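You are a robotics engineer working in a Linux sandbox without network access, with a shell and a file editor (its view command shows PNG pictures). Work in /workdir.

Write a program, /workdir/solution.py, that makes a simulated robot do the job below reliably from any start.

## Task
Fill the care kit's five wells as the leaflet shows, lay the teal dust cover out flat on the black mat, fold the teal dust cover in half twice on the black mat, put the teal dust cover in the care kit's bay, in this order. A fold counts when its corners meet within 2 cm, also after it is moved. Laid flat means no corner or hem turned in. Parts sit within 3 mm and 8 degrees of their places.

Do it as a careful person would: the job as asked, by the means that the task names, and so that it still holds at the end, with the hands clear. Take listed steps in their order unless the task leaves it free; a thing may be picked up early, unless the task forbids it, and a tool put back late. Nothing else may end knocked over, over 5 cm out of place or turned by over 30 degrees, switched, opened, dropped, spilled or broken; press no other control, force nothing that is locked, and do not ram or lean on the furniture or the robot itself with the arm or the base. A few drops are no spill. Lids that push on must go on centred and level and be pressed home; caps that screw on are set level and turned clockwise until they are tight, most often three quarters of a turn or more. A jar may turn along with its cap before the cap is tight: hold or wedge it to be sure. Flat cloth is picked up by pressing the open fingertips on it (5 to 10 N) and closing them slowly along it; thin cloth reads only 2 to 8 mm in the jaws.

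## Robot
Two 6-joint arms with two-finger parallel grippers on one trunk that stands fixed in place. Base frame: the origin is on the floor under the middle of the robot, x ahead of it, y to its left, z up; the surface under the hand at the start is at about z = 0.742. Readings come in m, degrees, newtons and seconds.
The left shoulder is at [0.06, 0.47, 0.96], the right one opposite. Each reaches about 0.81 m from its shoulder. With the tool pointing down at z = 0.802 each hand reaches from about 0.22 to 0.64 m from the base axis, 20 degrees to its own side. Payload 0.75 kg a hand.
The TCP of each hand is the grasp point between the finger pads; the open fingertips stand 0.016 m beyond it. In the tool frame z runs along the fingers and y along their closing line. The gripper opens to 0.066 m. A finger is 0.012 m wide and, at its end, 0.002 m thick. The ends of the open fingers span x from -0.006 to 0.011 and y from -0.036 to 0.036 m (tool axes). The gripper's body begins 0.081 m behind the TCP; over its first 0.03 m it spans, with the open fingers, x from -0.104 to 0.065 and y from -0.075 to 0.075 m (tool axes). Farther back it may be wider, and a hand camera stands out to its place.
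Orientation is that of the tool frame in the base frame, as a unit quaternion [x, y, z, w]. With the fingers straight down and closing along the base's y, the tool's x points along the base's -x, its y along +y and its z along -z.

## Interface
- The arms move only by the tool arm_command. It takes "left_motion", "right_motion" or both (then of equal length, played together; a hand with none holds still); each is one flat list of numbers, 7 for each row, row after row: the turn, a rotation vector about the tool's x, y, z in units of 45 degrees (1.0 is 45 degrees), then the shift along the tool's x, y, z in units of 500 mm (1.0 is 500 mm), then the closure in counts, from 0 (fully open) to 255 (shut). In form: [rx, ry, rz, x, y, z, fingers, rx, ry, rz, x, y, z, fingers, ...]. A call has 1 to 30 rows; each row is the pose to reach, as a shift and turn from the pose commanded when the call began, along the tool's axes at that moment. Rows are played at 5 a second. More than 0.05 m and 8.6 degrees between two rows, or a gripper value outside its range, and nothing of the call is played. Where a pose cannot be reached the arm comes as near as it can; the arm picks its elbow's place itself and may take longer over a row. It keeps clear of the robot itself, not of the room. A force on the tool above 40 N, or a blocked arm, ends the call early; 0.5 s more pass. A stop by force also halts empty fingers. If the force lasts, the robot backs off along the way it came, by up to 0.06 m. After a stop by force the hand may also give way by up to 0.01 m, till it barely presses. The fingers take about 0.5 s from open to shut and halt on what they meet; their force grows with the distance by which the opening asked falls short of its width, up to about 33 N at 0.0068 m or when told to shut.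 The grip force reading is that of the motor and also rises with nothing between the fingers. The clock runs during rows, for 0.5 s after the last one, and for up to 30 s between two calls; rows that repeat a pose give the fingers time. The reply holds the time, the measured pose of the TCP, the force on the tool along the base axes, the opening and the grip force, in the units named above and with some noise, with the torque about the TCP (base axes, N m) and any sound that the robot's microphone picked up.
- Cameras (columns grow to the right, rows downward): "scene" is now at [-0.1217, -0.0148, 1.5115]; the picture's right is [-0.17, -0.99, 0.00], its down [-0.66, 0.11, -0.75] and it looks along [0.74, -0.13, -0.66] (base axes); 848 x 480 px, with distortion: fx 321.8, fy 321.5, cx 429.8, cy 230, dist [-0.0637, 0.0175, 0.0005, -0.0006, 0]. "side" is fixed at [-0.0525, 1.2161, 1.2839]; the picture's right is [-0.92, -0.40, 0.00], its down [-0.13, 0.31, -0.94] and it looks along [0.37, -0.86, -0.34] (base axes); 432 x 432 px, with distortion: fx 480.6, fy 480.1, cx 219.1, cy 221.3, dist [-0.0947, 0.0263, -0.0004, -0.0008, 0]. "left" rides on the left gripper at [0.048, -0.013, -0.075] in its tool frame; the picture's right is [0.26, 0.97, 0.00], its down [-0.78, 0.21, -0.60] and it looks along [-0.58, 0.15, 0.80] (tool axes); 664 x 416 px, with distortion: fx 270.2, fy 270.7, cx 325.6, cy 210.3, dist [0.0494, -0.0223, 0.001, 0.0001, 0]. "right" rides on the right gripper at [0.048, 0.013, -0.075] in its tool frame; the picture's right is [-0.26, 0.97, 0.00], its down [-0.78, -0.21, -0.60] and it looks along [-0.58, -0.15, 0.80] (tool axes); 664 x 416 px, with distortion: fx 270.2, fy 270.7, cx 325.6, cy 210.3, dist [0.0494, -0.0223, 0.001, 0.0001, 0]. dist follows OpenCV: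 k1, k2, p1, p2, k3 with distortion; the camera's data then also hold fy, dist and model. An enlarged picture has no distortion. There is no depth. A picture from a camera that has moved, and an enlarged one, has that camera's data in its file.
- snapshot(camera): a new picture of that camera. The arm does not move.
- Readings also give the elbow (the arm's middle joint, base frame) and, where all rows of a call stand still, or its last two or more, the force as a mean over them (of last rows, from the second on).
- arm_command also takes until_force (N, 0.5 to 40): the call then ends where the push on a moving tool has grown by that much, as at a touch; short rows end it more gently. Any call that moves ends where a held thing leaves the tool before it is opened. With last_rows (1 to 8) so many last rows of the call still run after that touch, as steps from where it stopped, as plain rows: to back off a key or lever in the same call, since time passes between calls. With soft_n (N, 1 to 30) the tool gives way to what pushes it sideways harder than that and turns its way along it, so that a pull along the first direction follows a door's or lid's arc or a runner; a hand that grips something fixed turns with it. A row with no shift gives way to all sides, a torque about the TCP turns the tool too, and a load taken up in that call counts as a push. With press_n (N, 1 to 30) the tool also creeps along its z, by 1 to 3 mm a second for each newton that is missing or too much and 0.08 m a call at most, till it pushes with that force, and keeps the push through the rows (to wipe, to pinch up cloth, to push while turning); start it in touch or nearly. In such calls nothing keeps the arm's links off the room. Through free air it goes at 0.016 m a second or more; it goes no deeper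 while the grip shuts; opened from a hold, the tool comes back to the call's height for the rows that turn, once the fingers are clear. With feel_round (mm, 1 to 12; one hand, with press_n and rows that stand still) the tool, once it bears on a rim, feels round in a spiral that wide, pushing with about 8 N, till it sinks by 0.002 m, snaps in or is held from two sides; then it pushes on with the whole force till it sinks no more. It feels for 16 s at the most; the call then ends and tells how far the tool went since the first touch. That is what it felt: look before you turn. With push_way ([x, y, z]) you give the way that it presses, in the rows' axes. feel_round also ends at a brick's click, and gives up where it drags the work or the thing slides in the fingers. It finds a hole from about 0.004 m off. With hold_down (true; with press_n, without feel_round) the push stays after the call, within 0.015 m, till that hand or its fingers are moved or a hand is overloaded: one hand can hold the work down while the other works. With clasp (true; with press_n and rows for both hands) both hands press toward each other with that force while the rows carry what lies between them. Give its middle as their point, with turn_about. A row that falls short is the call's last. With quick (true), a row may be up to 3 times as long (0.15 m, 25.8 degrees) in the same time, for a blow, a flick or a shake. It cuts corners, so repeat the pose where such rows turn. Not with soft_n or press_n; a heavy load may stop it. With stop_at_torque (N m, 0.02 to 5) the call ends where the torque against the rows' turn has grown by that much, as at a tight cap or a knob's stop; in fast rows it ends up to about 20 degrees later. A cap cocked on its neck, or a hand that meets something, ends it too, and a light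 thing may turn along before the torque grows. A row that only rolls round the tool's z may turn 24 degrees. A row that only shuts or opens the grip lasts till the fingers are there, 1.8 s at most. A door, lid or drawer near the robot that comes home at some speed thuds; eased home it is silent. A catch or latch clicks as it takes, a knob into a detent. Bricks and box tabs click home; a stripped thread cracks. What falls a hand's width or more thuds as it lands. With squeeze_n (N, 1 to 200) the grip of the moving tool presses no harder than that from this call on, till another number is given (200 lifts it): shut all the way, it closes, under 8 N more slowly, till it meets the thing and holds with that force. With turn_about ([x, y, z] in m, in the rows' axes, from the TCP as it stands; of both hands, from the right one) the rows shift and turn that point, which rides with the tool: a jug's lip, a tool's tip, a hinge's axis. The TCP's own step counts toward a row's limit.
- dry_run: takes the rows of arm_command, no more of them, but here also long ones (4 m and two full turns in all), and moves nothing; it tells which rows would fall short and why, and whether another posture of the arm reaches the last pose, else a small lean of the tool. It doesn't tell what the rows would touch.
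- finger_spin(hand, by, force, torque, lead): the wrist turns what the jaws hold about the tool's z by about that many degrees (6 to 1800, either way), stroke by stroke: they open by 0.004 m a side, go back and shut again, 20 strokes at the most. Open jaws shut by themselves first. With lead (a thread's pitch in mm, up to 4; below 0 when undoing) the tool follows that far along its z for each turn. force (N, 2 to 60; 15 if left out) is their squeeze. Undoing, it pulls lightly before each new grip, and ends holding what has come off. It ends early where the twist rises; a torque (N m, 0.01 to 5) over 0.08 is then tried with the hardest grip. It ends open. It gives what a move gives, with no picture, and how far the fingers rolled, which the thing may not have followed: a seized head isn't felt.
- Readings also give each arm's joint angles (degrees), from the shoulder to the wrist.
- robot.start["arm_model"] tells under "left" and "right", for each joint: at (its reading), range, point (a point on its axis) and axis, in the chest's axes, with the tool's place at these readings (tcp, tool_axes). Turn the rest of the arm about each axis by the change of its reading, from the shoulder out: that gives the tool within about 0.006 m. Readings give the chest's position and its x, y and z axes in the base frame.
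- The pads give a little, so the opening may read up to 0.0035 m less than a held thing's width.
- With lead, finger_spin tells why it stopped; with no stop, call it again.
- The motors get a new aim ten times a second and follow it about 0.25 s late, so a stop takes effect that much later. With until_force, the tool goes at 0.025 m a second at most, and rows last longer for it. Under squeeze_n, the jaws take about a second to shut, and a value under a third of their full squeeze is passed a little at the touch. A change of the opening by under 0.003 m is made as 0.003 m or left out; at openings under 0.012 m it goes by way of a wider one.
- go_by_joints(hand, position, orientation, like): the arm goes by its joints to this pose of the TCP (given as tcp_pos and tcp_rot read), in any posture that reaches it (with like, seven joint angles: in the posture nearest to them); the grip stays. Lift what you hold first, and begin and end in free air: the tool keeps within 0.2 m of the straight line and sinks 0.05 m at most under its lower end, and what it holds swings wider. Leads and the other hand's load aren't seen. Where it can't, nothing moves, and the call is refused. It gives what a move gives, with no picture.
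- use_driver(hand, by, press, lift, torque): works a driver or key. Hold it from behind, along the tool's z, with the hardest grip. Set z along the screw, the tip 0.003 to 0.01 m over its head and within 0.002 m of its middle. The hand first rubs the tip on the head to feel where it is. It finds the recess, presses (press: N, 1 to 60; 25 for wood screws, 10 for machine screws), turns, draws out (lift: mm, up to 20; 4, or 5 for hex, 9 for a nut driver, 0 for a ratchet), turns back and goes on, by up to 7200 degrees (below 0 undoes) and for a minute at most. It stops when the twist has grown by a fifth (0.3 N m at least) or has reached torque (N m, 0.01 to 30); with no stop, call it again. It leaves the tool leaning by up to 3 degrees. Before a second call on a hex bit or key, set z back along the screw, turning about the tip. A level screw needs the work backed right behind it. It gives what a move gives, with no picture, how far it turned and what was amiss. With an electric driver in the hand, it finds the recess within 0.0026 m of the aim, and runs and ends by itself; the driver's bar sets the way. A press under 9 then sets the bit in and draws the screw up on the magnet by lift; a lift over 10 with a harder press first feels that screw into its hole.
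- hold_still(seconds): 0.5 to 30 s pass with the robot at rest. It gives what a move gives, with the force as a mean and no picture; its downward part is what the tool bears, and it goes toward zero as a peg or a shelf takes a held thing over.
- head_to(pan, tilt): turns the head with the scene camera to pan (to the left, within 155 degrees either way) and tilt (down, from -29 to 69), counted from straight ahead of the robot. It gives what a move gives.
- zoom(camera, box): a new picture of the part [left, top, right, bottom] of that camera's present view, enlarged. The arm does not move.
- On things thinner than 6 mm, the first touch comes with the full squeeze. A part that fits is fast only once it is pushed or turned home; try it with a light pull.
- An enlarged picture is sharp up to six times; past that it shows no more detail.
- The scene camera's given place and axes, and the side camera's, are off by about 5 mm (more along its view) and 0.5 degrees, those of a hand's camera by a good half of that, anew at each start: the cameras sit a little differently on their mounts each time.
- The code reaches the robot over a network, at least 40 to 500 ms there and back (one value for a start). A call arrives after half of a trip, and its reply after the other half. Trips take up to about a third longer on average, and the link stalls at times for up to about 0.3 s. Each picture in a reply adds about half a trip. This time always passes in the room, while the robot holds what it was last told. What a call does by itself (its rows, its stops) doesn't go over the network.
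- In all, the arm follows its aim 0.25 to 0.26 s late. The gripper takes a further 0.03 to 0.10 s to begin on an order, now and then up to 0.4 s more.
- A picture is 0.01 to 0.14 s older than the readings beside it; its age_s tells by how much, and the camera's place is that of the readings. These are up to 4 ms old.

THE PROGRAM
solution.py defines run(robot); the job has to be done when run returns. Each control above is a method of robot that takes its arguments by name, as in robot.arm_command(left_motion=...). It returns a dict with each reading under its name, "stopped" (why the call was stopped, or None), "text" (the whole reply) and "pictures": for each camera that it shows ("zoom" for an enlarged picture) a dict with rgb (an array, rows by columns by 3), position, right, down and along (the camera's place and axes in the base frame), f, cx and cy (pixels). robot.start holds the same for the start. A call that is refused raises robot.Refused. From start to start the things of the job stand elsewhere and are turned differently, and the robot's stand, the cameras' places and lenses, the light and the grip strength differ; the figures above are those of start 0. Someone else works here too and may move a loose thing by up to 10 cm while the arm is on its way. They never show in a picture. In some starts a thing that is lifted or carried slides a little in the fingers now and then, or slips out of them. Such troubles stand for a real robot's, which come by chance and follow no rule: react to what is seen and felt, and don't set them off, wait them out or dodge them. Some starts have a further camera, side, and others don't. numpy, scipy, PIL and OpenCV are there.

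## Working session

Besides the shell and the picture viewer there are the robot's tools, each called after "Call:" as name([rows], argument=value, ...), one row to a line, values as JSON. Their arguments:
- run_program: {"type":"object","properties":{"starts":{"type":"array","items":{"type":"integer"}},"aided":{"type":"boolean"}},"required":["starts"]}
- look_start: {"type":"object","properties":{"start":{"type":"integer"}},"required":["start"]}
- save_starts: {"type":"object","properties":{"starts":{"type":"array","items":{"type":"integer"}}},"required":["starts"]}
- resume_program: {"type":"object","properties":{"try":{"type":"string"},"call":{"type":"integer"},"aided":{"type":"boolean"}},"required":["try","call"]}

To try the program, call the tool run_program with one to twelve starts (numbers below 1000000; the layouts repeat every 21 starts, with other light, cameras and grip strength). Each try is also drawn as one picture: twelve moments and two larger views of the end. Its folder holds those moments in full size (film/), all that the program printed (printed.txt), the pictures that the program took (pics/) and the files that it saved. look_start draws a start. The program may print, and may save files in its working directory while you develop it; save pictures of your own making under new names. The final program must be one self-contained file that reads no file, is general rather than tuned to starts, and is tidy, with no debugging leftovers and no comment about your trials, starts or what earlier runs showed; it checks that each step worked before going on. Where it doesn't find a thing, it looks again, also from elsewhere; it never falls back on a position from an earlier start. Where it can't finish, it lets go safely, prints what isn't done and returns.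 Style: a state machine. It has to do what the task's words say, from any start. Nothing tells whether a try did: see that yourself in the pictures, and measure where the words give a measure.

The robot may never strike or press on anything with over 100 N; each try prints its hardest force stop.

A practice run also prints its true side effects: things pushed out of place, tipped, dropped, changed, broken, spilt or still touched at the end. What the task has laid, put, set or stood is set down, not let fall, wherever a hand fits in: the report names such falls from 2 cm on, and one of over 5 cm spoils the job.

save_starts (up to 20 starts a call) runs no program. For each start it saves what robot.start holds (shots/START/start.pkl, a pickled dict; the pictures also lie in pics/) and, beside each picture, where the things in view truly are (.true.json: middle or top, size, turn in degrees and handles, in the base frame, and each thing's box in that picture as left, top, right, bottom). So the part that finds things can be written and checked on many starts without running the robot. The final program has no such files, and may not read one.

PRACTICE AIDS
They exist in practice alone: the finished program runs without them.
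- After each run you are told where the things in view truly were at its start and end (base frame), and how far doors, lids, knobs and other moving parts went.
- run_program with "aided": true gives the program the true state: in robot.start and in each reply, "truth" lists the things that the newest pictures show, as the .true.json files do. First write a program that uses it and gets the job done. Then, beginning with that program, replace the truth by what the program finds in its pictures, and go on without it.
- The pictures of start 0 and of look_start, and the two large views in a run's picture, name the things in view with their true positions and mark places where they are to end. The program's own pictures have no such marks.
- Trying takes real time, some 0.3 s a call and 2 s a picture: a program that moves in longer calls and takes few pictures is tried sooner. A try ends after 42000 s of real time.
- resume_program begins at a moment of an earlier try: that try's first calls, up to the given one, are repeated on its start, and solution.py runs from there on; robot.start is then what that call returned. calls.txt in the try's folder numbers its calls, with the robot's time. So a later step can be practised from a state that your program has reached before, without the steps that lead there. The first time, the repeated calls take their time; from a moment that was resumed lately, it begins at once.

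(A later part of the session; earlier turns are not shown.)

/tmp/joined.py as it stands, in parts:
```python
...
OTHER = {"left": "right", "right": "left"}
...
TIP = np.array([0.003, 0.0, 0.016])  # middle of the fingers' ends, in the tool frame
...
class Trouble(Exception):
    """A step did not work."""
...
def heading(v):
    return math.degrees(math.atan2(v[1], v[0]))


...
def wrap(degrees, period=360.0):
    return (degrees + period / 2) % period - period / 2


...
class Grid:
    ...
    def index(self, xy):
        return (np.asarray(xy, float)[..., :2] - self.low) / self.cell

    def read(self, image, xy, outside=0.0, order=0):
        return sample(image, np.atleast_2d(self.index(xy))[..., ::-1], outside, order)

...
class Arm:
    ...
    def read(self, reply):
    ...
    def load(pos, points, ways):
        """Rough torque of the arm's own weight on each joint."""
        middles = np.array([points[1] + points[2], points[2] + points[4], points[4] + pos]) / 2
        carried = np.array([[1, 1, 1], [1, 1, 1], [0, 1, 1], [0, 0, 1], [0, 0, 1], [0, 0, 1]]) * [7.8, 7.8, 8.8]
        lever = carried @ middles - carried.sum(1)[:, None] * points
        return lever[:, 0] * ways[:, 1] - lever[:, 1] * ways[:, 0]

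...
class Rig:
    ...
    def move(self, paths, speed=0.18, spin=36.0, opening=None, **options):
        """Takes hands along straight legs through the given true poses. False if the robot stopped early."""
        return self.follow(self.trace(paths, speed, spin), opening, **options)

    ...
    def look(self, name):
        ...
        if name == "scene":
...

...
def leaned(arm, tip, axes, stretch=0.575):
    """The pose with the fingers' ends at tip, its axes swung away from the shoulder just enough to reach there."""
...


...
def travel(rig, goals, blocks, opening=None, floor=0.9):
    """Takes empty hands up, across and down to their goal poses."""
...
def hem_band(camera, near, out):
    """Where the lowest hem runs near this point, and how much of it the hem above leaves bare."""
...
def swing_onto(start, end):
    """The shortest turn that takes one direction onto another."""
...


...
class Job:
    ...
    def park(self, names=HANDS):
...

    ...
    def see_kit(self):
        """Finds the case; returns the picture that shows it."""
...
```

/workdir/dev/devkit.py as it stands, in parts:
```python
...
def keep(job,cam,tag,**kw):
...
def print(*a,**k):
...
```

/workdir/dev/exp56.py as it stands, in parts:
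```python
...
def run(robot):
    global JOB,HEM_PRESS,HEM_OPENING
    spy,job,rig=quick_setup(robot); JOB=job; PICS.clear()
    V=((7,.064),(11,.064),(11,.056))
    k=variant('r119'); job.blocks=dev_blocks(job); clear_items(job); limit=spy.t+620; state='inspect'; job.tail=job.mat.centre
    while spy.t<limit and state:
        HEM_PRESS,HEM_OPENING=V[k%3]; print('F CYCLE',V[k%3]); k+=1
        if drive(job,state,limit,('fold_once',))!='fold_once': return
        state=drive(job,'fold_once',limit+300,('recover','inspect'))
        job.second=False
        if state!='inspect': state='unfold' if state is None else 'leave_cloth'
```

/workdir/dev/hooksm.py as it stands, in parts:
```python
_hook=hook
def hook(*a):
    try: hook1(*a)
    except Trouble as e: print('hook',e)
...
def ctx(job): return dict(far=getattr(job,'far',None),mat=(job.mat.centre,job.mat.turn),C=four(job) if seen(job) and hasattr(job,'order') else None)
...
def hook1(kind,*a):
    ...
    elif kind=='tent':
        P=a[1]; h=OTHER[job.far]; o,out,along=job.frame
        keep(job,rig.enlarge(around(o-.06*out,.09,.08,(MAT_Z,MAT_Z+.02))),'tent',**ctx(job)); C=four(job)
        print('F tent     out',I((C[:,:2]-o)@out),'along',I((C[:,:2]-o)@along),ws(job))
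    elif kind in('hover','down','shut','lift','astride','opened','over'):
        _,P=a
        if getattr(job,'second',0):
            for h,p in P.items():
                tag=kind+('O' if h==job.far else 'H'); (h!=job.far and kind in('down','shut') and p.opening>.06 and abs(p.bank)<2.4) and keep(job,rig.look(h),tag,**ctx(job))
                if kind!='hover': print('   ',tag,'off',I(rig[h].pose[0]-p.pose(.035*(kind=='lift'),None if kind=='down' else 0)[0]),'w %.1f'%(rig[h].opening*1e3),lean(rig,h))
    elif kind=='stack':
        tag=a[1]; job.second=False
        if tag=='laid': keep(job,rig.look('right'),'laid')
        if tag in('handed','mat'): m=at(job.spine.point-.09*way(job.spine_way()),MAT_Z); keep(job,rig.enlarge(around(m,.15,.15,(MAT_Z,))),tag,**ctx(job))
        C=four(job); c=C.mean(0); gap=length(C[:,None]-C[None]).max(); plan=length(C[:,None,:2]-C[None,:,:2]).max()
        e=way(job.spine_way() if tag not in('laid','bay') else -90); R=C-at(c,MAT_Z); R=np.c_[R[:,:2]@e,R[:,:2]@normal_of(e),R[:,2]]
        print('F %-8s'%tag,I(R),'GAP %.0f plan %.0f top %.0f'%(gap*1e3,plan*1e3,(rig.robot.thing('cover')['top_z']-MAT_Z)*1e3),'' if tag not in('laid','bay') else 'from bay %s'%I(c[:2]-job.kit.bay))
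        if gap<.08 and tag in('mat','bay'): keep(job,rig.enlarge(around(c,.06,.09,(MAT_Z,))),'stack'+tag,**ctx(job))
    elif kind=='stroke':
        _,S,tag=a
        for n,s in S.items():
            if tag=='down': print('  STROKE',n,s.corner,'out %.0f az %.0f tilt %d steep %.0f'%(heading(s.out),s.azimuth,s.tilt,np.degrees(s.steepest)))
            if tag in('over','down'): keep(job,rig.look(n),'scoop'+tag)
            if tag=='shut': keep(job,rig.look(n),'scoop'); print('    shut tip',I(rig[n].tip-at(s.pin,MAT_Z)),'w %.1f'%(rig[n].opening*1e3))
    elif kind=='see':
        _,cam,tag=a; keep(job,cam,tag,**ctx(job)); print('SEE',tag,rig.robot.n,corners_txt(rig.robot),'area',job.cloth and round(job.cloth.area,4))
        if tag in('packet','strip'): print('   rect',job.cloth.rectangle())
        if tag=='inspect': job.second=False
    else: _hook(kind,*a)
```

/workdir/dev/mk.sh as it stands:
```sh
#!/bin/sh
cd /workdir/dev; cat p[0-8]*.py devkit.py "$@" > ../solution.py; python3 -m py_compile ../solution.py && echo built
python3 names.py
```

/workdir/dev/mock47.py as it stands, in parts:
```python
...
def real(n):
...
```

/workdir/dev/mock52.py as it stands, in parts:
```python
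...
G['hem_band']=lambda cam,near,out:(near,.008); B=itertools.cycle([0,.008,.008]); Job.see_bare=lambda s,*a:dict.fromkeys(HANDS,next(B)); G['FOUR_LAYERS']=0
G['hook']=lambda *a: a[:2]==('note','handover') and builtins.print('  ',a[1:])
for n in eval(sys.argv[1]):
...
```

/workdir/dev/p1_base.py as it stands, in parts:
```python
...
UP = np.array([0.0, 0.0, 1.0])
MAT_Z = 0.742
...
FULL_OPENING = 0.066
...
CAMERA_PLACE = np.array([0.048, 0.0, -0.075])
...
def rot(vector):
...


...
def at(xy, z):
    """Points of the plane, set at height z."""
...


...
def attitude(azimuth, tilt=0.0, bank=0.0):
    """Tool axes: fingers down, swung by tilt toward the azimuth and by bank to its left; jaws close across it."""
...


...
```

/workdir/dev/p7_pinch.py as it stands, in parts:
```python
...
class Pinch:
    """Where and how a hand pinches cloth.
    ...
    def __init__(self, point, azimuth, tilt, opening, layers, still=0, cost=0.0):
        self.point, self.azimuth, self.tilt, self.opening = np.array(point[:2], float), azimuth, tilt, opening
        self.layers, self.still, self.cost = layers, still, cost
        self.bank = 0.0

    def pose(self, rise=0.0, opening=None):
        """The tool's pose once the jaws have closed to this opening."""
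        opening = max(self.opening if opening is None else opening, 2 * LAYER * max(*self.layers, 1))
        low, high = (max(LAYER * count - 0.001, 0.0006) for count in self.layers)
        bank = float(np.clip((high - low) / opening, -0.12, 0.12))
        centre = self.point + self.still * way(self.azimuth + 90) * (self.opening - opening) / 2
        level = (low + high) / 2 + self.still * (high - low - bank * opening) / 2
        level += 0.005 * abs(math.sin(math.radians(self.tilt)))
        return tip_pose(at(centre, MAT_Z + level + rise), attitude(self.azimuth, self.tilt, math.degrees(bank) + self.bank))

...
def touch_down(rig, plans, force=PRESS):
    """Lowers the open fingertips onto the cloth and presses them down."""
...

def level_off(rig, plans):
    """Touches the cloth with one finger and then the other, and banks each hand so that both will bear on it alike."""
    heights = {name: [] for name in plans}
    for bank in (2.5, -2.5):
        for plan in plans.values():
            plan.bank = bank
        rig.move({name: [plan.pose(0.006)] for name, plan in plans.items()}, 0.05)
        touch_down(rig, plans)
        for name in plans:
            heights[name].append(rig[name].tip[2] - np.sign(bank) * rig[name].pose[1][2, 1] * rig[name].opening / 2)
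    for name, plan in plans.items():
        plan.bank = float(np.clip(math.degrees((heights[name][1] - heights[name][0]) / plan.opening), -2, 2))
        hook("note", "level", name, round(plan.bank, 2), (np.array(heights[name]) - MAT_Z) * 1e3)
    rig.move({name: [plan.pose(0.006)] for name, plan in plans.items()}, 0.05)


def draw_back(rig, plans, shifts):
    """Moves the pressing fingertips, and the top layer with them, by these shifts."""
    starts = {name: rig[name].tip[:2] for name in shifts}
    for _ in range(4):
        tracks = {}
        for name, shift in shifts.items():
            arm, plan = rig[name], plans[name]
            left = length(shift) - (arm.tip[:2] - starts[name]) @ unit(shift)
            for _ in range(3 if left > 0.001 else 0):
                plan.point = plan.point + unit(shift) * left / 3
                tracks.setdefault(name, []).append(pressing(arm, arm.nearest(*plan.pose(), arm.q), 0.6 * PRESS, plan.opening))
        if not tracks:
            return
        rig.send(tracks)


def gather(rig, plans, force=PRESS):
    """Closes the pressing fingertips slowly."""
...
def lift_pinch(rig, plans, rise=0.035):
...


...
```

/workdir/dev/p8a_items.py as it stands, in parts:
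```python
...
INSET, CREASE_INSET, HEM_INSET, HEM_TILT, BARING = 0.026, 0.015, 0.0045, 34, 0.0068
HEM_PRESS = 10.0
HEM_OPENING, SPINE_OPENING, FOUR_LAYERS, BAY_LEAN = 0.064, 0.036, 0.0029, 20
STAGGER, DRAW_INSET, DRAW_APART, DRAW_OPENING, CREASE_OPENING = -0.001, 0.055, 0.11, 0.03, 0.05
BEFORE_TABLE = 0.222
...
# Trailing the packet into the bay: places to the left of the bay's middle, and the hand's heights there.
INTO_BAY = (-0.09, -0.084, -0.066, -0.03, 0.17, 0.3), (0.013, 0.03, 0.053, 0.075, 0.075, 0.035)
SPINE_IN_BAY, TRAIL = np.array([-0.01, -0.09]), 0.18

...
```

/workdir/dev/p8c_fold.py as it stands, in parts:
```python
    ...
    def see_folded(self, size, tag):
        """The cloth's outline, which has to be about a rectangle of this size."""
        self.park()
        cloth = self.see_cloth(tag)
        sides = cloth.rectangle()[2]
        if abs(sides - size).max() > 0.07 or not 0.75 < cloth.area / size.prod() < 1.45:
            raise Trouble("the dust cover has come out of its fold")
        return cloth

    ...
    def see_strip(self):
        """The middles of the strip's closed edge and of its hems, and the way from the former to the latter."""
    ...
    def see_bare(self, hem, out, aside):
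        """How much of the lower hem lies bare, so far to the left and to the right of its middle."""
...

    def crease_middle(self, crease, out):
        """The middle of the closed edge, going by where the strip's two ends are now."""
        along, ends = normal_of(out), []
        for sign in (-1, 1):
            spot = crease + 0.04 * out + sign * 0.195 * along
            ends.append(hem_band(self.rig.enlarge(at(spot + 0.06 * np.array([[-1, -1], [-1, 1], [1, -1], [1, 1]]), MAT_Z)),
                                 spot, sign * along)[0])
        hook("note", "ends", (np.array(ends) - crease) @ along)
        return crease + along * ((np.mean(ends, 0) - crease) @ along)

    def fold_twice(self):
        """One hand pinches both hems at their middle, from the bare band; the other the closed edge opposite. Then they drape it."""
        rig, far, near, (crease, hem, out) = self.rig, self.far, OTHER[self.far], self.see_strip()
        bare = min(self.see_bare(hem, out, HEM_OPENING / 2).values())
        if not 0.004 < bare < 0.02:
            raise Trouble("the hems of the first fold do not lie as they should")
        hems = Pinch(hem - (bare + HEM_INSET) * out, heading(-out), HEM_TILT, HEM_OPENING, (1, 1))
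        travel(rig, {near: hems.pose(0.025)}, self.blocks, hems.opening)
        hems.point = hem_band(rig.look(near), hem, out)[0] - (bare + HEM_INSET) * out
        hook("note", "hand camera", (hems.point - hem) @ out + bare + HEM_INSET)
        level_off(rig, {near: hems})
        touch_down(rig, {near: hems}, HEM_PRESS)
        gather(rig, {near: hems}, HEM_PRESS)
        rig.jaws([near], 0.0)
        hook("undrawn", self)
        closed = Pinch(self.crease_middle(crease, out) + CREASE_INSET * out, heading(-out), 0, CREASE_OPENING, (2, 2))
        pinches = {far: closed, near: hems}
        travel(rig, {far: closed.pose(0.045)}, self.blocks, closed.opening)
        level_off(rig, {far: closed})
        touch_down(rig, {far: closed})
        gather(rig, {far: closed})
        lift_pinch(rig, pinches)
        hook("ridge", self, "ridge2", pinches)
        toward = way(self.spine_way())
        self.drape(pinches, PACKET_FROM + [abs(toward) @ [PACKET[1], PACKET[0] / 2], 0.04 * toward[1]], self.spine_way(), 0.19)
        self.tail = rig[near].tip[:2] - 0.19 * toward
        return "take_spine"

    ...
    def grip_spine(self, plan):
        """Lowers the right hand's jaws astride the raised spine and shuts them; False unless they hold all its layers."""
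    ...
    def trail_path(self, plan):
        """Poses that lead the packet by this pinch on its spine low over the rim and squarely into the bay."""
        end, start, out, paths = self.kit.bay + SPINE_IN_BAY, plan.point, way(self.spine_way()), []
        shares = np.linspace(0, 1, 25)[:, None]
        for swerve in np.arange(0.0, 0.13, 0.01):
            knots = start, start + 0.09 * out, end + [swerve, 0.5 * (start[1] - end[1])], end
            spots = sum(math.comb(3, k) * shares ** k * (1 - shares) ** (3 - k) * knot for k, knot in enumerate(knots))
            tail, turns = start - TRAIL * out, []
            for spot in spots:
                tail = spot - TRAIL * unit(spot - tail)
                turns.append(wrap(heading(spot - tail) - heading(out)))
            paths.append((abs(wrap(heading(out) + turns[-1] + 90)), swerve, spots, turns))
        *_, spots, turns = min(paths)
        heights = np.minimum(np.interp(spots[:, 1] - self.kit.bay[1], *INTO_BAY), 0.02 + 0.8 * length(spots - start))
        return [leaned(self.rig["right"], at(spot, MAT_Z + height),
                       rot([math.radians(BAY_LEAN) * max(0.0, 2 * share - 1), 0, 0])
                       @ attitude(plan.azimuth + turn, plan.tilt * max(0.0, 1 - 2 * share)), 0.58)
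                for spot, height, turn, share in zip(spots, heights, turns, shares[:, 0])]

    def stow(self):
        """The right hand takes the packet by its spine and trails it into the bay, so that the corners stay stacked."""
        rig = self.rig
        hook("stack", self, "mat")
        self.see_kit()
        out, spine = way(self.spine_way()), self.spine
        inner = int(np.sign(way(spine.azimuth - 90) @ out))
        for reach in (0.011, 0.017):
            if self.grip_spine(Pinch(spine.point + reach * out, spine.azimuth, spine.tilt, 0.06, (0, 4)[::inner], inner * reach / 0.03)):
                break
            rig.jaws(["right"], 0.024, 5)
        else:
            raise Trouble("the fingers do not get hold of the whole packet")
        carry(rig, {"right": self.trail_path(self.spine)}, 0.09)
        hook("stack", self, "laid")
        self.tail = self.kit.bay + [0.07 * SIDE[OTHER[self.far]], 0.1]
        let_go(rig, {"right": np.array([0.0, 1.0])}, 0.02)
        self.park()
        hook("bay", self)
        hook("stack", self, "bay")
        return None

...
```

```bash
cd /workdir/runs; sed -n '52,56p' 119_start0/calls.txt | cut -c1-200; grep -n "PINCH" 119_start0/out.txt | head -5; grep -B3 -A3 "\[stopped\] 54" 119_start0/out.txt | cut -c1-200; sed -n '236,244p' 119_start8/calls.txt | cut -c1-200; cd ../dev; python3 - <<'E'
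import pickle,numpy as np
np.set_printoptions(precision=3,suppress=True,linewidth=200)
for run,ns in(('119_start0',range(52,57)),('119_start8',range(238,243))):
    f=open(f'/workdir/runs/{run}/joints.pkl','rb')
    while True:
        try: d=pickle.load(f)
        except EOFError: break
        if d['n'] in ns: print(run,d['n'],d['ok'],d['moved'],*[(h[0],np.degrees(d[h][1]).round(),d[h][2]) for h in('left','right')])
E
sed -n 60,139p p4_plan.py
```

```text
52 125.6 s arm_command
53 127.5 s arm_command
54 130.8 s arm_command
55 132.3 s arm_command
56 133.2 s arm_command
== STATE inspect 46 t 108
SEE inspect 51 open 0.68 top 0.761 [[0.447, 0.013, 0.746], [0.419, -0.089, 0.753], [0.304, 0.318, 0.743], [0.535, 0.395, 0.757]] sides [0.106 0.423 0.244 0.392] diag [0.337 0.498] area 0.0959
hems [np.float64(1.28), np.float64(3.08)]
   [stopped] 54 stopped in row 14 (left hand): the force on the tool passed its limit at 47 N (the readings are from after the stop); the commanded pose is now the measured one
a pinch missed the dust cover
== STATE inspect 60 t 139
SEE inspect 66 open 0.68 top 0.771 [[0.449, 0.009, 0.747], [0.417, -0.082, 0.753], [0.319, 0.335, 0.743], [0.551, 0.392, 0.764]] sides [0.097 0.428 0.24  0.397] diag [0.351 0.493] area 0.0964
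236 557.5 s arm_command
237 558.9 s hold_still
238 563.9 s arm_command
239 564.2 s snapshot
240 566.3 s arm_command
241 567.6 s arm_command
242 568.8 s arm_command
243 570.4 s arm_command
244 571.5 s go_by_joints
119_start0 52 True ['left', 'right'] ('l', array([ 10.,  41.,  81.,   3.,  58., -63.]), array([ 3.9, -1.2,  5.4])) ('r', array([ 39.,  56.,  57.,  18.,  36., -28.]), array([2.3, 1.3, 5.2]))
119_start0 53 True ['left', 'right'] ('l', array([  9.,  45.,  81.,   3.,  54., -63.]), array([14.2, -2.5, 11.7])) ('r', array([ 38.,  59.,  58.,  20.,  32., -30.]), array([11.7,  8.7, 12.1]))
119_start0 54 False ['left', 'right'] ('l', array([ 10.,  44.,  82.,   4.,  56., -64.]), array([ 4.6, -0.5,  6.5])) ('r', array([ 40.,  58.,  60.,  21.,  31., -29.]), array([-6.1, -5.6,  2.6]))
119_start0 55 True ['left', 'right'] ('l', array([ 10.,  44.,  82.,   3.,  54., -63.]), array([-13.2,  -0.2,  15.4])) ('r', array([ 39.,  58.,  60.,  26.,  32., -33.]), array([-13.1,  -9.4,  11.6]))
119_start0 56 True ['left', 'right'] ('l', array([ 10.,  44.,  82.,   3.,  54., -63.]), array([-13. ,  -2. ,  14.8])) ('r', array([ 39.,  58.,  60.,  26.,  32., -33.]), array([-11.6,  -9.5,  10.4]))
119_start8 238 True ['left', 'right'] ('l', array([ 28.,  33., 103.,  -2.,  44., -52.]), array([-12. ,   5.3,   3.5])) ('r', array([ 36.,  61.,  46.,  13.,  69., -67.]), array([-26.6, -19. ,   4.3]))
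119_start8 240 True ['left', 'right'] ('l', array([ 26.,  35.,  99.,  -2.,  46., -53.]), array([-13.3,   6.3,   2. ])) ('r', array([ 36.,  64.,  39.,  13.,  71., -67.]), array([-30.3, -20.2,   2.9]))
119_start8 241 False ['left', 'right'] ('l', array([ 26.,  33.,  98.,  -2.,  48., -54.]), array([ 3.6, -1.5,  5.6])) ('r', array([ 35.,  62.,  41.,  13.,  70., -68.]), array([-25.6, -18.7,   1.5]))
119_start8 242 True ['left', 'right'] ('l', array([ 23.,  30., 103.,  -2.,  49., -57.]), array([11.8, -5.8, -8. ])) ('r', array([ 33.,  58.,  48.,  14.,  69., -71.]), array([26.4, 17.2, -5.7]))


def forearm_gap(arm, q, blocks):
    points = arm.true_chain(q)[2]
    line = np.linspace(points[2], points[4], 8)
    return min(line[:, 2].min() - MAT_Z, least_gap(blocks, line)) - 0.045


def between_hands(first, second, opening=0.03):
    """The least distance between two hands."""
    if length(first[0] - second[0]) > 0.55:
        return 0.1
    gaps = []
    for one, two in ((first, second), (second, first)):
        local = (one[0] + np.vstack([BODY_POINTS, finger_points(opening)]) @ one[1].T - two[0]) @ two[1]
        for low, high in HAND_BOXES:
            gaps.append(length(np.maximum(np.maximum(low - local, local - high), 0)).min())
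    return min(min(gaps), length(first[0] - second[0]) - opening - 0.02)


def leaned(arm, tip, axes, stretch=0.575):
    """The pose with the fingers' ends at tip, its axes swung away from the shoulder just enough to reach there."""
    pivot = at(-normal_of(way(arm.bearing(tip))), 0.0)
    poses = [tip_pose(tip, rot(pivot * math.radians(swing)) @ axes) for swing in range(0, 112, 2)]
    stretches = np.array([arm.stretch(*pose) for pose in poses])
    return poses[int(np.argmax(stretches <= max(stretch, stretches.min())))]


def lifted(arm, pose, z):
    """The pose, raised to at least this height of the fingers' ends."""
    tip = pose[0] + pose[1] @ TIP
    return leaned(arm, at(tip, z), pose[1], max(0.585, arm.stretch(*pose))) if tip[2] < z else pose


def route(rig, goals, blocks, floors, load=None):
    """Postures that take hands up, across at the lowest clear one of these heights, and down to their goal poses.

    load holds the points, in the tool's frame, of what a hand carries.
    """
    best = None
    for floor in floors:
        try:
            rise = rig.trace({name: [lifted(rig[name], rig[name].pose, floor)] for name in goals}, 0.2, 38)
            above = {name: rig[name].posture(*lifted(rig[name], goal, floor)) for name, goal in goals.items()}
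            if any(q is None for q in above.values()):
                continue
            descent = rig.trace({name: [goal] for name, goal in goals.items()}, 0.18, 38, above)
        except Trouble:
            continue
        rows = 1 + int(max(np.max(abs(above[name] - rise[name][-1]) / np.radians([4.5, 5, 7, 8, 8, 8])) for name in goals))
        across = {name: np.linspace(rise[name][-1], above[name], rows + 1) for name in goals}
        gap = 1.0
        for k in range(rows + 1):
            poses = {name: rig[name].true_chain(across[name][k] if name in goals else rig[name].q)[:2] for name in HANDS}
            gap = min([gap, between_hands(*poses.values())] + [hand_gap(poses[name], 0.05, blocks) for name in goals])
            for name in goals if load is not None else ():
                points = poses[name][0] + load @ poses[name][1].T
                gap = min(gap, least_gap(blocks, points), points[:, 2].min() - MAT_Z)
        if best is None or gap > best[0]:
            best = gap, {name: rise[name][:-1] + list(across[name]) + descent[name][1:] for name in goals}
        if gap > 0.018:
            break
    if best is None or best[0] < 0.005:
        raise Trouble("there is no clear way for the hand")
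    return best[1]


def travel(rig, goals, blocks, opening=None, floor=0.9):
    """Takes empty hands up, across and down to their goal poses."""
    for _ in range(3):
        for name in goals:
            arm = rig[name]
            if arm.adrift:
                tip = at(arm.tip, max(arm.tip[2], floor))
                rig.move({name: [leaned(arm, tip, arm.pose[1])]})
                rig.jump(name, arm.q)
        postures = route(rig, goals, blocks, (floor, floor + 0.07, floor + 0.15))
        if rig.follow(postures, opening):
            return rig.arrive(postures)
    raise Trouble(f"the hand was stopped on its way: {rig.stopped}")
```

```bash
cd /workdir/dev; cp p8c_fold.py old_p8c_V10.txt; cp p7_pinch.py old_p7_V10.txt; python3 - <<'E'
import re
s=open('p8c_fold.py').read()
a=s.index("    def crease_middle"); b=s.index("        hook(\"ridge\", self, \"ridge2\"")
s=s[:a]+'''    def fold_twice(self):
        """One hand pinches both hems at their middle, from the bare band; the other the closed edge opposite. Then they drape it."""
        rig, far, near, (crease, hem, out) = self.rig, self.far, OTHER[self.far], self.see_strip()
        bare = min(self.see_bare(hem, out, HEM_OPENING / 2).values())
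        if not 0.004 < bare < 0.015:
            raise Trouble("the hems of the first fold do not lie as they should")
        hems = Pinch(hem - (bare + HEM_INSET) * out, heading(-out), HEM_TILT, HEM_OPENING, (1, 1))
        pinches = {near: hems, far: Pinch(crease + CREASE_INSET * out, heading(-out), 0, HEM_OPENING, (2, 2))}
        travel(rig, {name: plan.pose(0.025) for name, plan in pinches.items()}, self.blocks, HEM_OPENING)
        hems.point = hem_band(rig.look(near), hem, out)[0] - (bare + HEM_INSET) * out
        touch_down(rig, pinches, HEM_PRESS)
        gather(rig, pinches, HEM_PRESS)
        hook("undrawn", self)
        lift_pinch(rig, pinches)
'''+s[b:]
s=s.replace('''(0.011, 0.017):
            if self.grip_spine(Pinch(spine.point + reach * out, spine.azimuth, spine.tilt, 0.06, (0, 4)[::inner], inner * reach / 0.03)):''','''(0.013, 0.013, 0.006):
            if self.grip_spine(Pinch(spine.point + reach * out, spine.azimuth, spine.tilt, 0.056, (0, 4)[::inner], inner * 0.55)):''')
s=s.replace("wrap(heading(out) + turns[-1] + 90)","wrap(heading(out) + turns[-1] + 97)")
s=s.replace("        *_, spots, turns = min(paths)\n","        *_, spots, turns = min(paths)\n        hook(\"note\", \"swerve\", *_)\n")
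open('p8c_fold.py','w').write(s)
s=open('p7_pinch.py').read()
a=s.index("def level_off"); b=s.index("def draw_back")
s=s[:a]+s[b:]
s=s.replace("        self.bank = 0.0\n","").replace(" + self.bank))","))")
open('p7_pinch.py','w').write(s)
s=open('p8a_items.py').read()
s=s.replace("(-0.09, -0.084, -0.066, -0.03, 0.17, 0.3), (0.013, 0.03, 0.053, 0.075, 0.075, 0.035)","(-0.096, -0.092, -0.08, -0.04, 0.17, 0.3), (0.016, 0.04, 0.056, 0.075, 0.075, 0.035)")
s=s.replace("np.array([-0.01, -0.09])","np.array([-0.01, -0.096])").replace("0.036, 0.0029, 20","0.036, 0.0026, 20").replace("DRAW_OPENING, CREASE_OPENING = -0.001, 0.055, 0.11, 0.03, 0.05","DRAW_OPENING = -0.001, 0.055, 0.11, 0.03")
open('p8a_items.py','w').write(s)
s=open('hooksm.py').read()
s=s.replace("(h!=job.far and kind in('down','shut') and p.opening>.06 and abs(p.bank)<2.4)","(kind in('down','shut') and p.opening>.04 and (h!=job.far or kind=='shut'))")
open('hooksm.py','w').write(s)
E
sed -i "s/a\[:2\]==('note','handover')/a[:2] in(('note','handover'),('note','swerve'))/" mock52.py
sed -e "s/V=((7,.064),(11,.064),(11,.056))/V=((8,.046),(8,.062))/; s/r119/r120/; s/k%3/k%2/g" exp56.py > exp57.py; ./mk.sh hooksm.py exp57.py; python3 mock52.py "[0,1,2,4]" "" | grep -v "^\["
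```

```text
built
undefined []
===== 0 0.12 [0.4804 0.1259]
   fold_once t35 g35 b100 l str 0.467 q5 0.70 ln 3 r str 0.585 q5 0.96 ln 10
   bare_hem t55 g59 b70 l str 0.468 q5 0.80 ln 1 r str 0.581 q5 1.05 ln 12
   fold_twice TROUBLE there is no clear way for the hand
===== 1 0.07 [0.4834 0.0737]
   fold_once t34 g70 b100 l str 0.492 q5 0.74 ln 1 r str 0.587 q5 0.98 ln 12
   bare_hem t55 g59 b69 l str 0.473 q5 0.84 ln 1 r str 0.585 q5 1.09 ln 12
   fold_twice TROUBLE there is no clear way for the hand
===== 2 -0.18 [ 0.4753 -0.1775]
   fold_once t35 g45 b100 l str 0.585 q5 0.61 ln 23 r str 0.453 q5 0.72 ln 4
   bare_hem t56 g59 b69 l str 0.584 q5 1.06 ln 23 r str 0.471 q5 0.81 ln 1
   fold_twice TROUBLE there is no clear way for the hand
===== 4 -0.08 [ 0.4824 -0.0839]
   fold_once t34 g55 b100 l str 0.586 q5 0.95 ln 10 r str 0.485 q5 0.70 ln 3
   bare_hem t55 g59 b70 l str 0.585 q5 1.05 ln 12 r str 0.467 q5 0.80 ln 1
   fold_twice TROUBLE there is no clear way for the hand
```

```bash
cd /workdir/dev; python3 - <<'E'
s=open('p8c_fold.py').read()
s=s.replace('''        travel(rig, {name: plan.pose(0.025) for name, plan in pinches.items()}, self.blocks, HEM_OPENING)
        hems.point = hem_band(rig.look(near), hem, out)[0] - (bare + HEM_INSET) * out
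''','''        travel(rig, {near: hems.pose(0.025)}, self.blocks, HEM_OPENING)
        hems.point = hem_band(rig.look(near), hem, out)[0] - (bare + HEM_INSET) * out
        rig.move({near: [hems.pose(0.008)]}, 0.06)
        travel(rig, {far: pinches[far].pose(0.035)}, self.blocks, HEM_OPENING)
''')
open('p8c_fold.py','w').write(s)
E
./mk.sh hooksm.py exp57.py; python3 mock52.py "[0,1,2,4]" "" | grep -v "^\["
```

```text
built
undefined []
===== 0 0.12 [0.4804 0.1259]
   fold_once t35 g35 b100 l str 0.467 q5 0.70 ln 3 r str 0.585 q5 0.96 ln 10
   bare_hem t55 g59 b70 l str 0.468 q5 0.80 ln 1 r str 0.581 q5 1.05 ln 12
   fold_twice t95 g20 b21 l str 0.583 q5 0.82 ln 24 r str 0.580 q5 0.14 ln 34
   leans [array([23., -3.]), array([ 0., 32.])]
   ('swerve', 6.103436598162261, np.float64(0.12))
   ('handover', 20, 52.992002262017934, 34)
   take_spine t122 g21 b15 l str 0.585 q5 0.80 ln 33 r str 0.490 q5 0.18 ln 34
   ('swerve', 6.103436598162261, np.float64(0.12))
   stow t141 g35 b100 l str 0.408 q5 1.55 ln 0 r str 0.579 q5 0.32 ln 35
===== 1 0.07 [0.4834 0.0737]
   fold_once t34 g70 b100 l str 0.492 q5 0.74 ln 1 r str 0.587 q5 0.98 ln 12
   bare_hem t55 g59 b69 l str 0.473 q5 0.84 ln 1 r str 0.585 q5 1.09 ln 12
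   fold_twice t95 g21 b17 l str 0.584 q5 0.87 ln 24 r str 0.584 q5 0.17 ln 34
   leans [array([23., -3.]), array([-0., 32.])]
   ('swerve', 3.6502413932513775, np.float64(0.12))
   ('handover', 20, 53.00168908491611, 34)
   take_spine t122 g32 b15 l str 0.584 q5 0.84 ln 35 r str 0.496 q5 0.21 ln 34
   ('swerve', 3.6502413932513775, np.float64(0.12))
   stow t141 g35 b100 l str 0.412 q5 1.57 ln 0 r str 0.580 q5 0.35 ln 35
===== 2 -0.18 [ 0.4753 -0.1775]
   fold_once t35 g45 b100 l str 0.585 q5 0.61 ln 23 r str 0.453 q5 0.72 ln 4
   bare_hem t56 g59 b69 l str 0.584 q5 1.06 ln 23 r str 0.471 q5 0.81 ln 1
   fold_twice t96 g20 b16 l str 0.583 q5 0.55 ln 34 r str 0.581 q5 1.06 ln 7
   leans [array([ -0., -32.]), array([-0.,  0.])]
   ('swerve', 0.14759413989537506, np.float64(0.11))
   ('handover', 0, 264.73484100494545, -28)
   take_spine t125 g42 b18 l str 0.567 q5 0.89 ln 34 r str 0.583 q5 0.82 ln 28
   ('swerve', 0.14759413989537506, np.float64(0.11))
   stow t150 g35 b100 l str 0.411 q5 1.52 ln 0 r str 0.583 q5 0.83 ln 29
===== 4 -0.08 [ 0.4824 -0.0839]
   fold_once t34 g55 b100 l str 0.586 q5 0.95 ln 10 r str 0.485 q5 0.70 ln 3
   bare_hem t55 g59 b70 l str 0.585 q5 1.05 ln 12 r str 0.467 q5 0.80 ln 1
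   fold_twice t95 g20 b7 l str 0.584 q5 0.66 ln 36 r str 0.581 q5 1.05 ln 6
   leans [array([  3., -33.]), array([-0.,  0.])]
   ('swerve', 0.2178719947903005, np.float64(0.12))
   ('handover', 0, 75.35038435364783, 40)
   take_spine t130 g32 b13 l str 0.582 q5 1.01 ln 36 r str 0.576 q5 0.52 ln 40
   ('swerve', 0.2178719947903005, np.float64(0.12))
   stow t152 g25 b100 l str 0.409 q5 1.55 ln 0 r str 0.579 q5 0.53 ln 40
```

```bash
cd /workdir/dev; python3 - <<'E'
s=open('p8c_fold.py').read()
s=s.replace('''        hook("stack", self, "mat")
        self.see_kit()
''','''        self.park()
        hook("stack", self, "mat")
        self.see_kit()
        travel(rig, {"right": self.spine.pose(0.045)}, self.blocks, self.spine.opening)
''')
s=s.replace('''        hook("bay", self)
''','''        hook("bay", self)
        hook("over", self, "bay")
''',1) if 0 else s
open('p8c_fold.py','w').write(s)
s=open('hooksm.py').read()
s=s.replace("if tag in('handed','mat'):","if tag in('mat',):")
s=s.replace("'stack'+tag,**ctx(job))\n","""'stack'+tag,**ctx(job))
        if gap<.08 and tag=='bay':
            for t2,p,h in(('top',job.kit.bay+[0,.0],.24),('close',c[:2]+[0,-.02],.13)):
                ax=rot([0,0,math.radians(15)])@attitude(0,0); ax=swing_onto(ax@CAM_LOOK,-UP)@ax; pos=at(p,MAT_Z+h)-ax@CAMERA_PLACE
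                travel(rig,{'right':(pos,ax)},job.blocks,FULL_OPENING); keep(job,rig.look('right'),t2,bay=job.kit.bay,**ctx(job))
            job.park()
""")
s=s.replace("_hook=hook\n","_hook=hook\nCAM_LOOK=np.array([-0.58,-0.15,0.80])\n",1)
open('hooksm.py','w').write(s)
E
grep -n "CAMERA_PLACE\|def attitude" -A3 p1_base.py p2_arm.py p3_survey.py p4_plan.py | head -60; sed -n '/^def lookouts/,/^def /p' p3_survey.py
```

```text
p1_base.py:24:CAMERA_PLACE = np.array([0.048, 0.0, -0.075])
p1_base.py-25-
p1_base.py-26-
p1_base.py-27-class Trouble(Exception):
--
p1_base.py:78:def attitude(azimuth, tilt=0.0, bank=0.0):
p1_base.py-79-    """Tool axes: fingers down, swung by tilt toward the azimuth and by bank to its left; jaws close across it."""
p1_base.py-80-    a, t, b = np.radians([azimuth, tilt, bank])
p1_base.py-81-    return rot([0, 0, a]) @ rot([b, 0, 0]) @ rot([0, -t, 0]) @ np.diag([-1.0, 1.0, -1.0])
--
p3_survey.py:134:        local = (points - pos - axes @ CAMERA_PLACE) @ axes @ mount
p3_survey.py-135-        seen = (abs(local[:, 0]) < 1.1 * local[:, 2]) & (local[:, 1] > -0.72 * local[:, 2]) & (local[:, 1] < 0.3 * local[:, 2])
p3_survey.py-136-        if seen.mean() > 0.25 and 0.3 < arm.stretch(pos, axes) < 0.585 and SIDE[arm.name] * pos[1] > -0.1:
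p3_survey.py-137-            q = arm.posture(pos, axes)
def lookouts(arm, mat, count, seed):
    """Varied poses over the mat from which the hand camera sees much of its rim, in a short order."""
    random, points = np.random.default_rng(seed), mat.rim(0.03)[0]
    mount = np.array([[0.26, 0.97, 0], [-0.78, 0.21, -0.6], [-0.58, 0.15, 0.8]]).T
    mount = mount * np.outer([1, SIDE[arm.name], 1], [SIDE[arm.name], 1, 1])
    options = []
    while len(options) < 12 * count:
        pos = np.array([random.uniform(0.24, 0.46), mat.centre[1] + random.uniform(-0.3, 0.3), random.uniform(0.92, 1.1)])
        axes = attitude(arm.bearing(pos), random.uniform(-12, 35), random.uniform(-22, 22))
        axes = axes @ rot(UP * math.radians(random.uniform(-70, 70)))
        local = (points - pos - axes @ CAMERA_PLACE) @ axes @ mount
        seen = (abs(local[:, 0]) < 1.1 * local[:, 2]) & (local[:, 1] > -0.72 * local[:, 2]) & (local[:, 1] < 0.3 * local[:, 2])
        if seen.mean() > 0.25 and 0.3 < arm.stretch(pos, axes) < 0.585 and SIDE[arm.name] * pos[1] > -0.1:
            q = arm.posture(pos, axes)
            if q is not None:
                options.append((q, (pos, axes)))
    spread = np.array([q for q, _ in options])
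    spread = (spread - spread.mean(0)) / spread.std(0)
    chosen = [int(length(spread).argmax())]
    while len(chosen) < count:
        chosen.append(int(length(spread[:, None] - spread[chosen]).min(1).argmax()))
    tour, q = [], arm.q
    while chosen:
        nearest = min(chosen, key=lambda i: abs(options[i][0] - q).max())
        chosen.remove(nearest)
        q = options[nearest][0]
        tour.append(options[nearest])
    return tour


def fit_arm(arm, mat, cameras):
```

```bash
cd /workdir/dev; python3 - <<'E'
s=open('hooksm.py').read()
a=s.index("            for t2,p,h in(('top'"); b=s.index("            job.park()\n")
s=s[:a]+"""            for t2,p,h in(('top',job.kit.bay+[-.02,.04],.30),('close',c[:2]+[-.015,-.015],.17)):
                ax=attitude(-15,-14); pos=at(p,MAT_Z+h)-ax@CAMERA_PLACE
                travel(rig,{'right':leaned(rig['right'],pos+ax@TIP,ax,.585)},job.blocks,FULL_OPENING); keep(job,rig.look('right'),t2,bay=job.kit.bay,**ctx(job))
"""+s[b:]
s=s.replace("CAM_LOOK=np.array([-0.58,-0.15,0.80])\n","")
open('hooksm.py','w').write(s)
E
./mk.sh hooksm.py exp57.py; cat > t4.py <<'E'
from mock47 import *
for n in (0,2,4):
    m,job,c=real(n); rig=job.rig
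    for p,h in((job.kit.bay+[-.02,.04],.3),(job.kit.bay+[.05,.07],.17),(job.kit.bay+[-.1,.07],.17)):
        ax=attitude(-15,-14); pos=at(p,MAT_Z+h)-ax@CAMERA_PLACE; P=leaned(rig['right'],pos+ax@TIP,ax,.585)
        try: travel(rig,{'right':P},job.blocks,FULL_OPENING); print(n,'ok',np.degrees(np.arccos(P[1][:,2]@ax[:,2]-1e-9)).round())
        except Trouble as e: print(n,e)
E
python3 t4.py | tail -9; python3 mock52.py "[0,4]" "" | grep stow
```

```text
built
undefined []
0 ok 0.0
0 ok 12.0
0 ok 0.0
2 ok 0.0
2 ok 2.0
2 ok 0.0
4 ok 0.0
4 ok 0.0
4 ok 0.0
   stow t151 g35 b100 l str 0.408 q5 1.55 ln 0 r str 0.579 q5 0.32 ln 35
   stow t165 g25 b100 l str 0.409 q5 1.55 ln 0 r str 0.579 q5 0.53 ln 40
```

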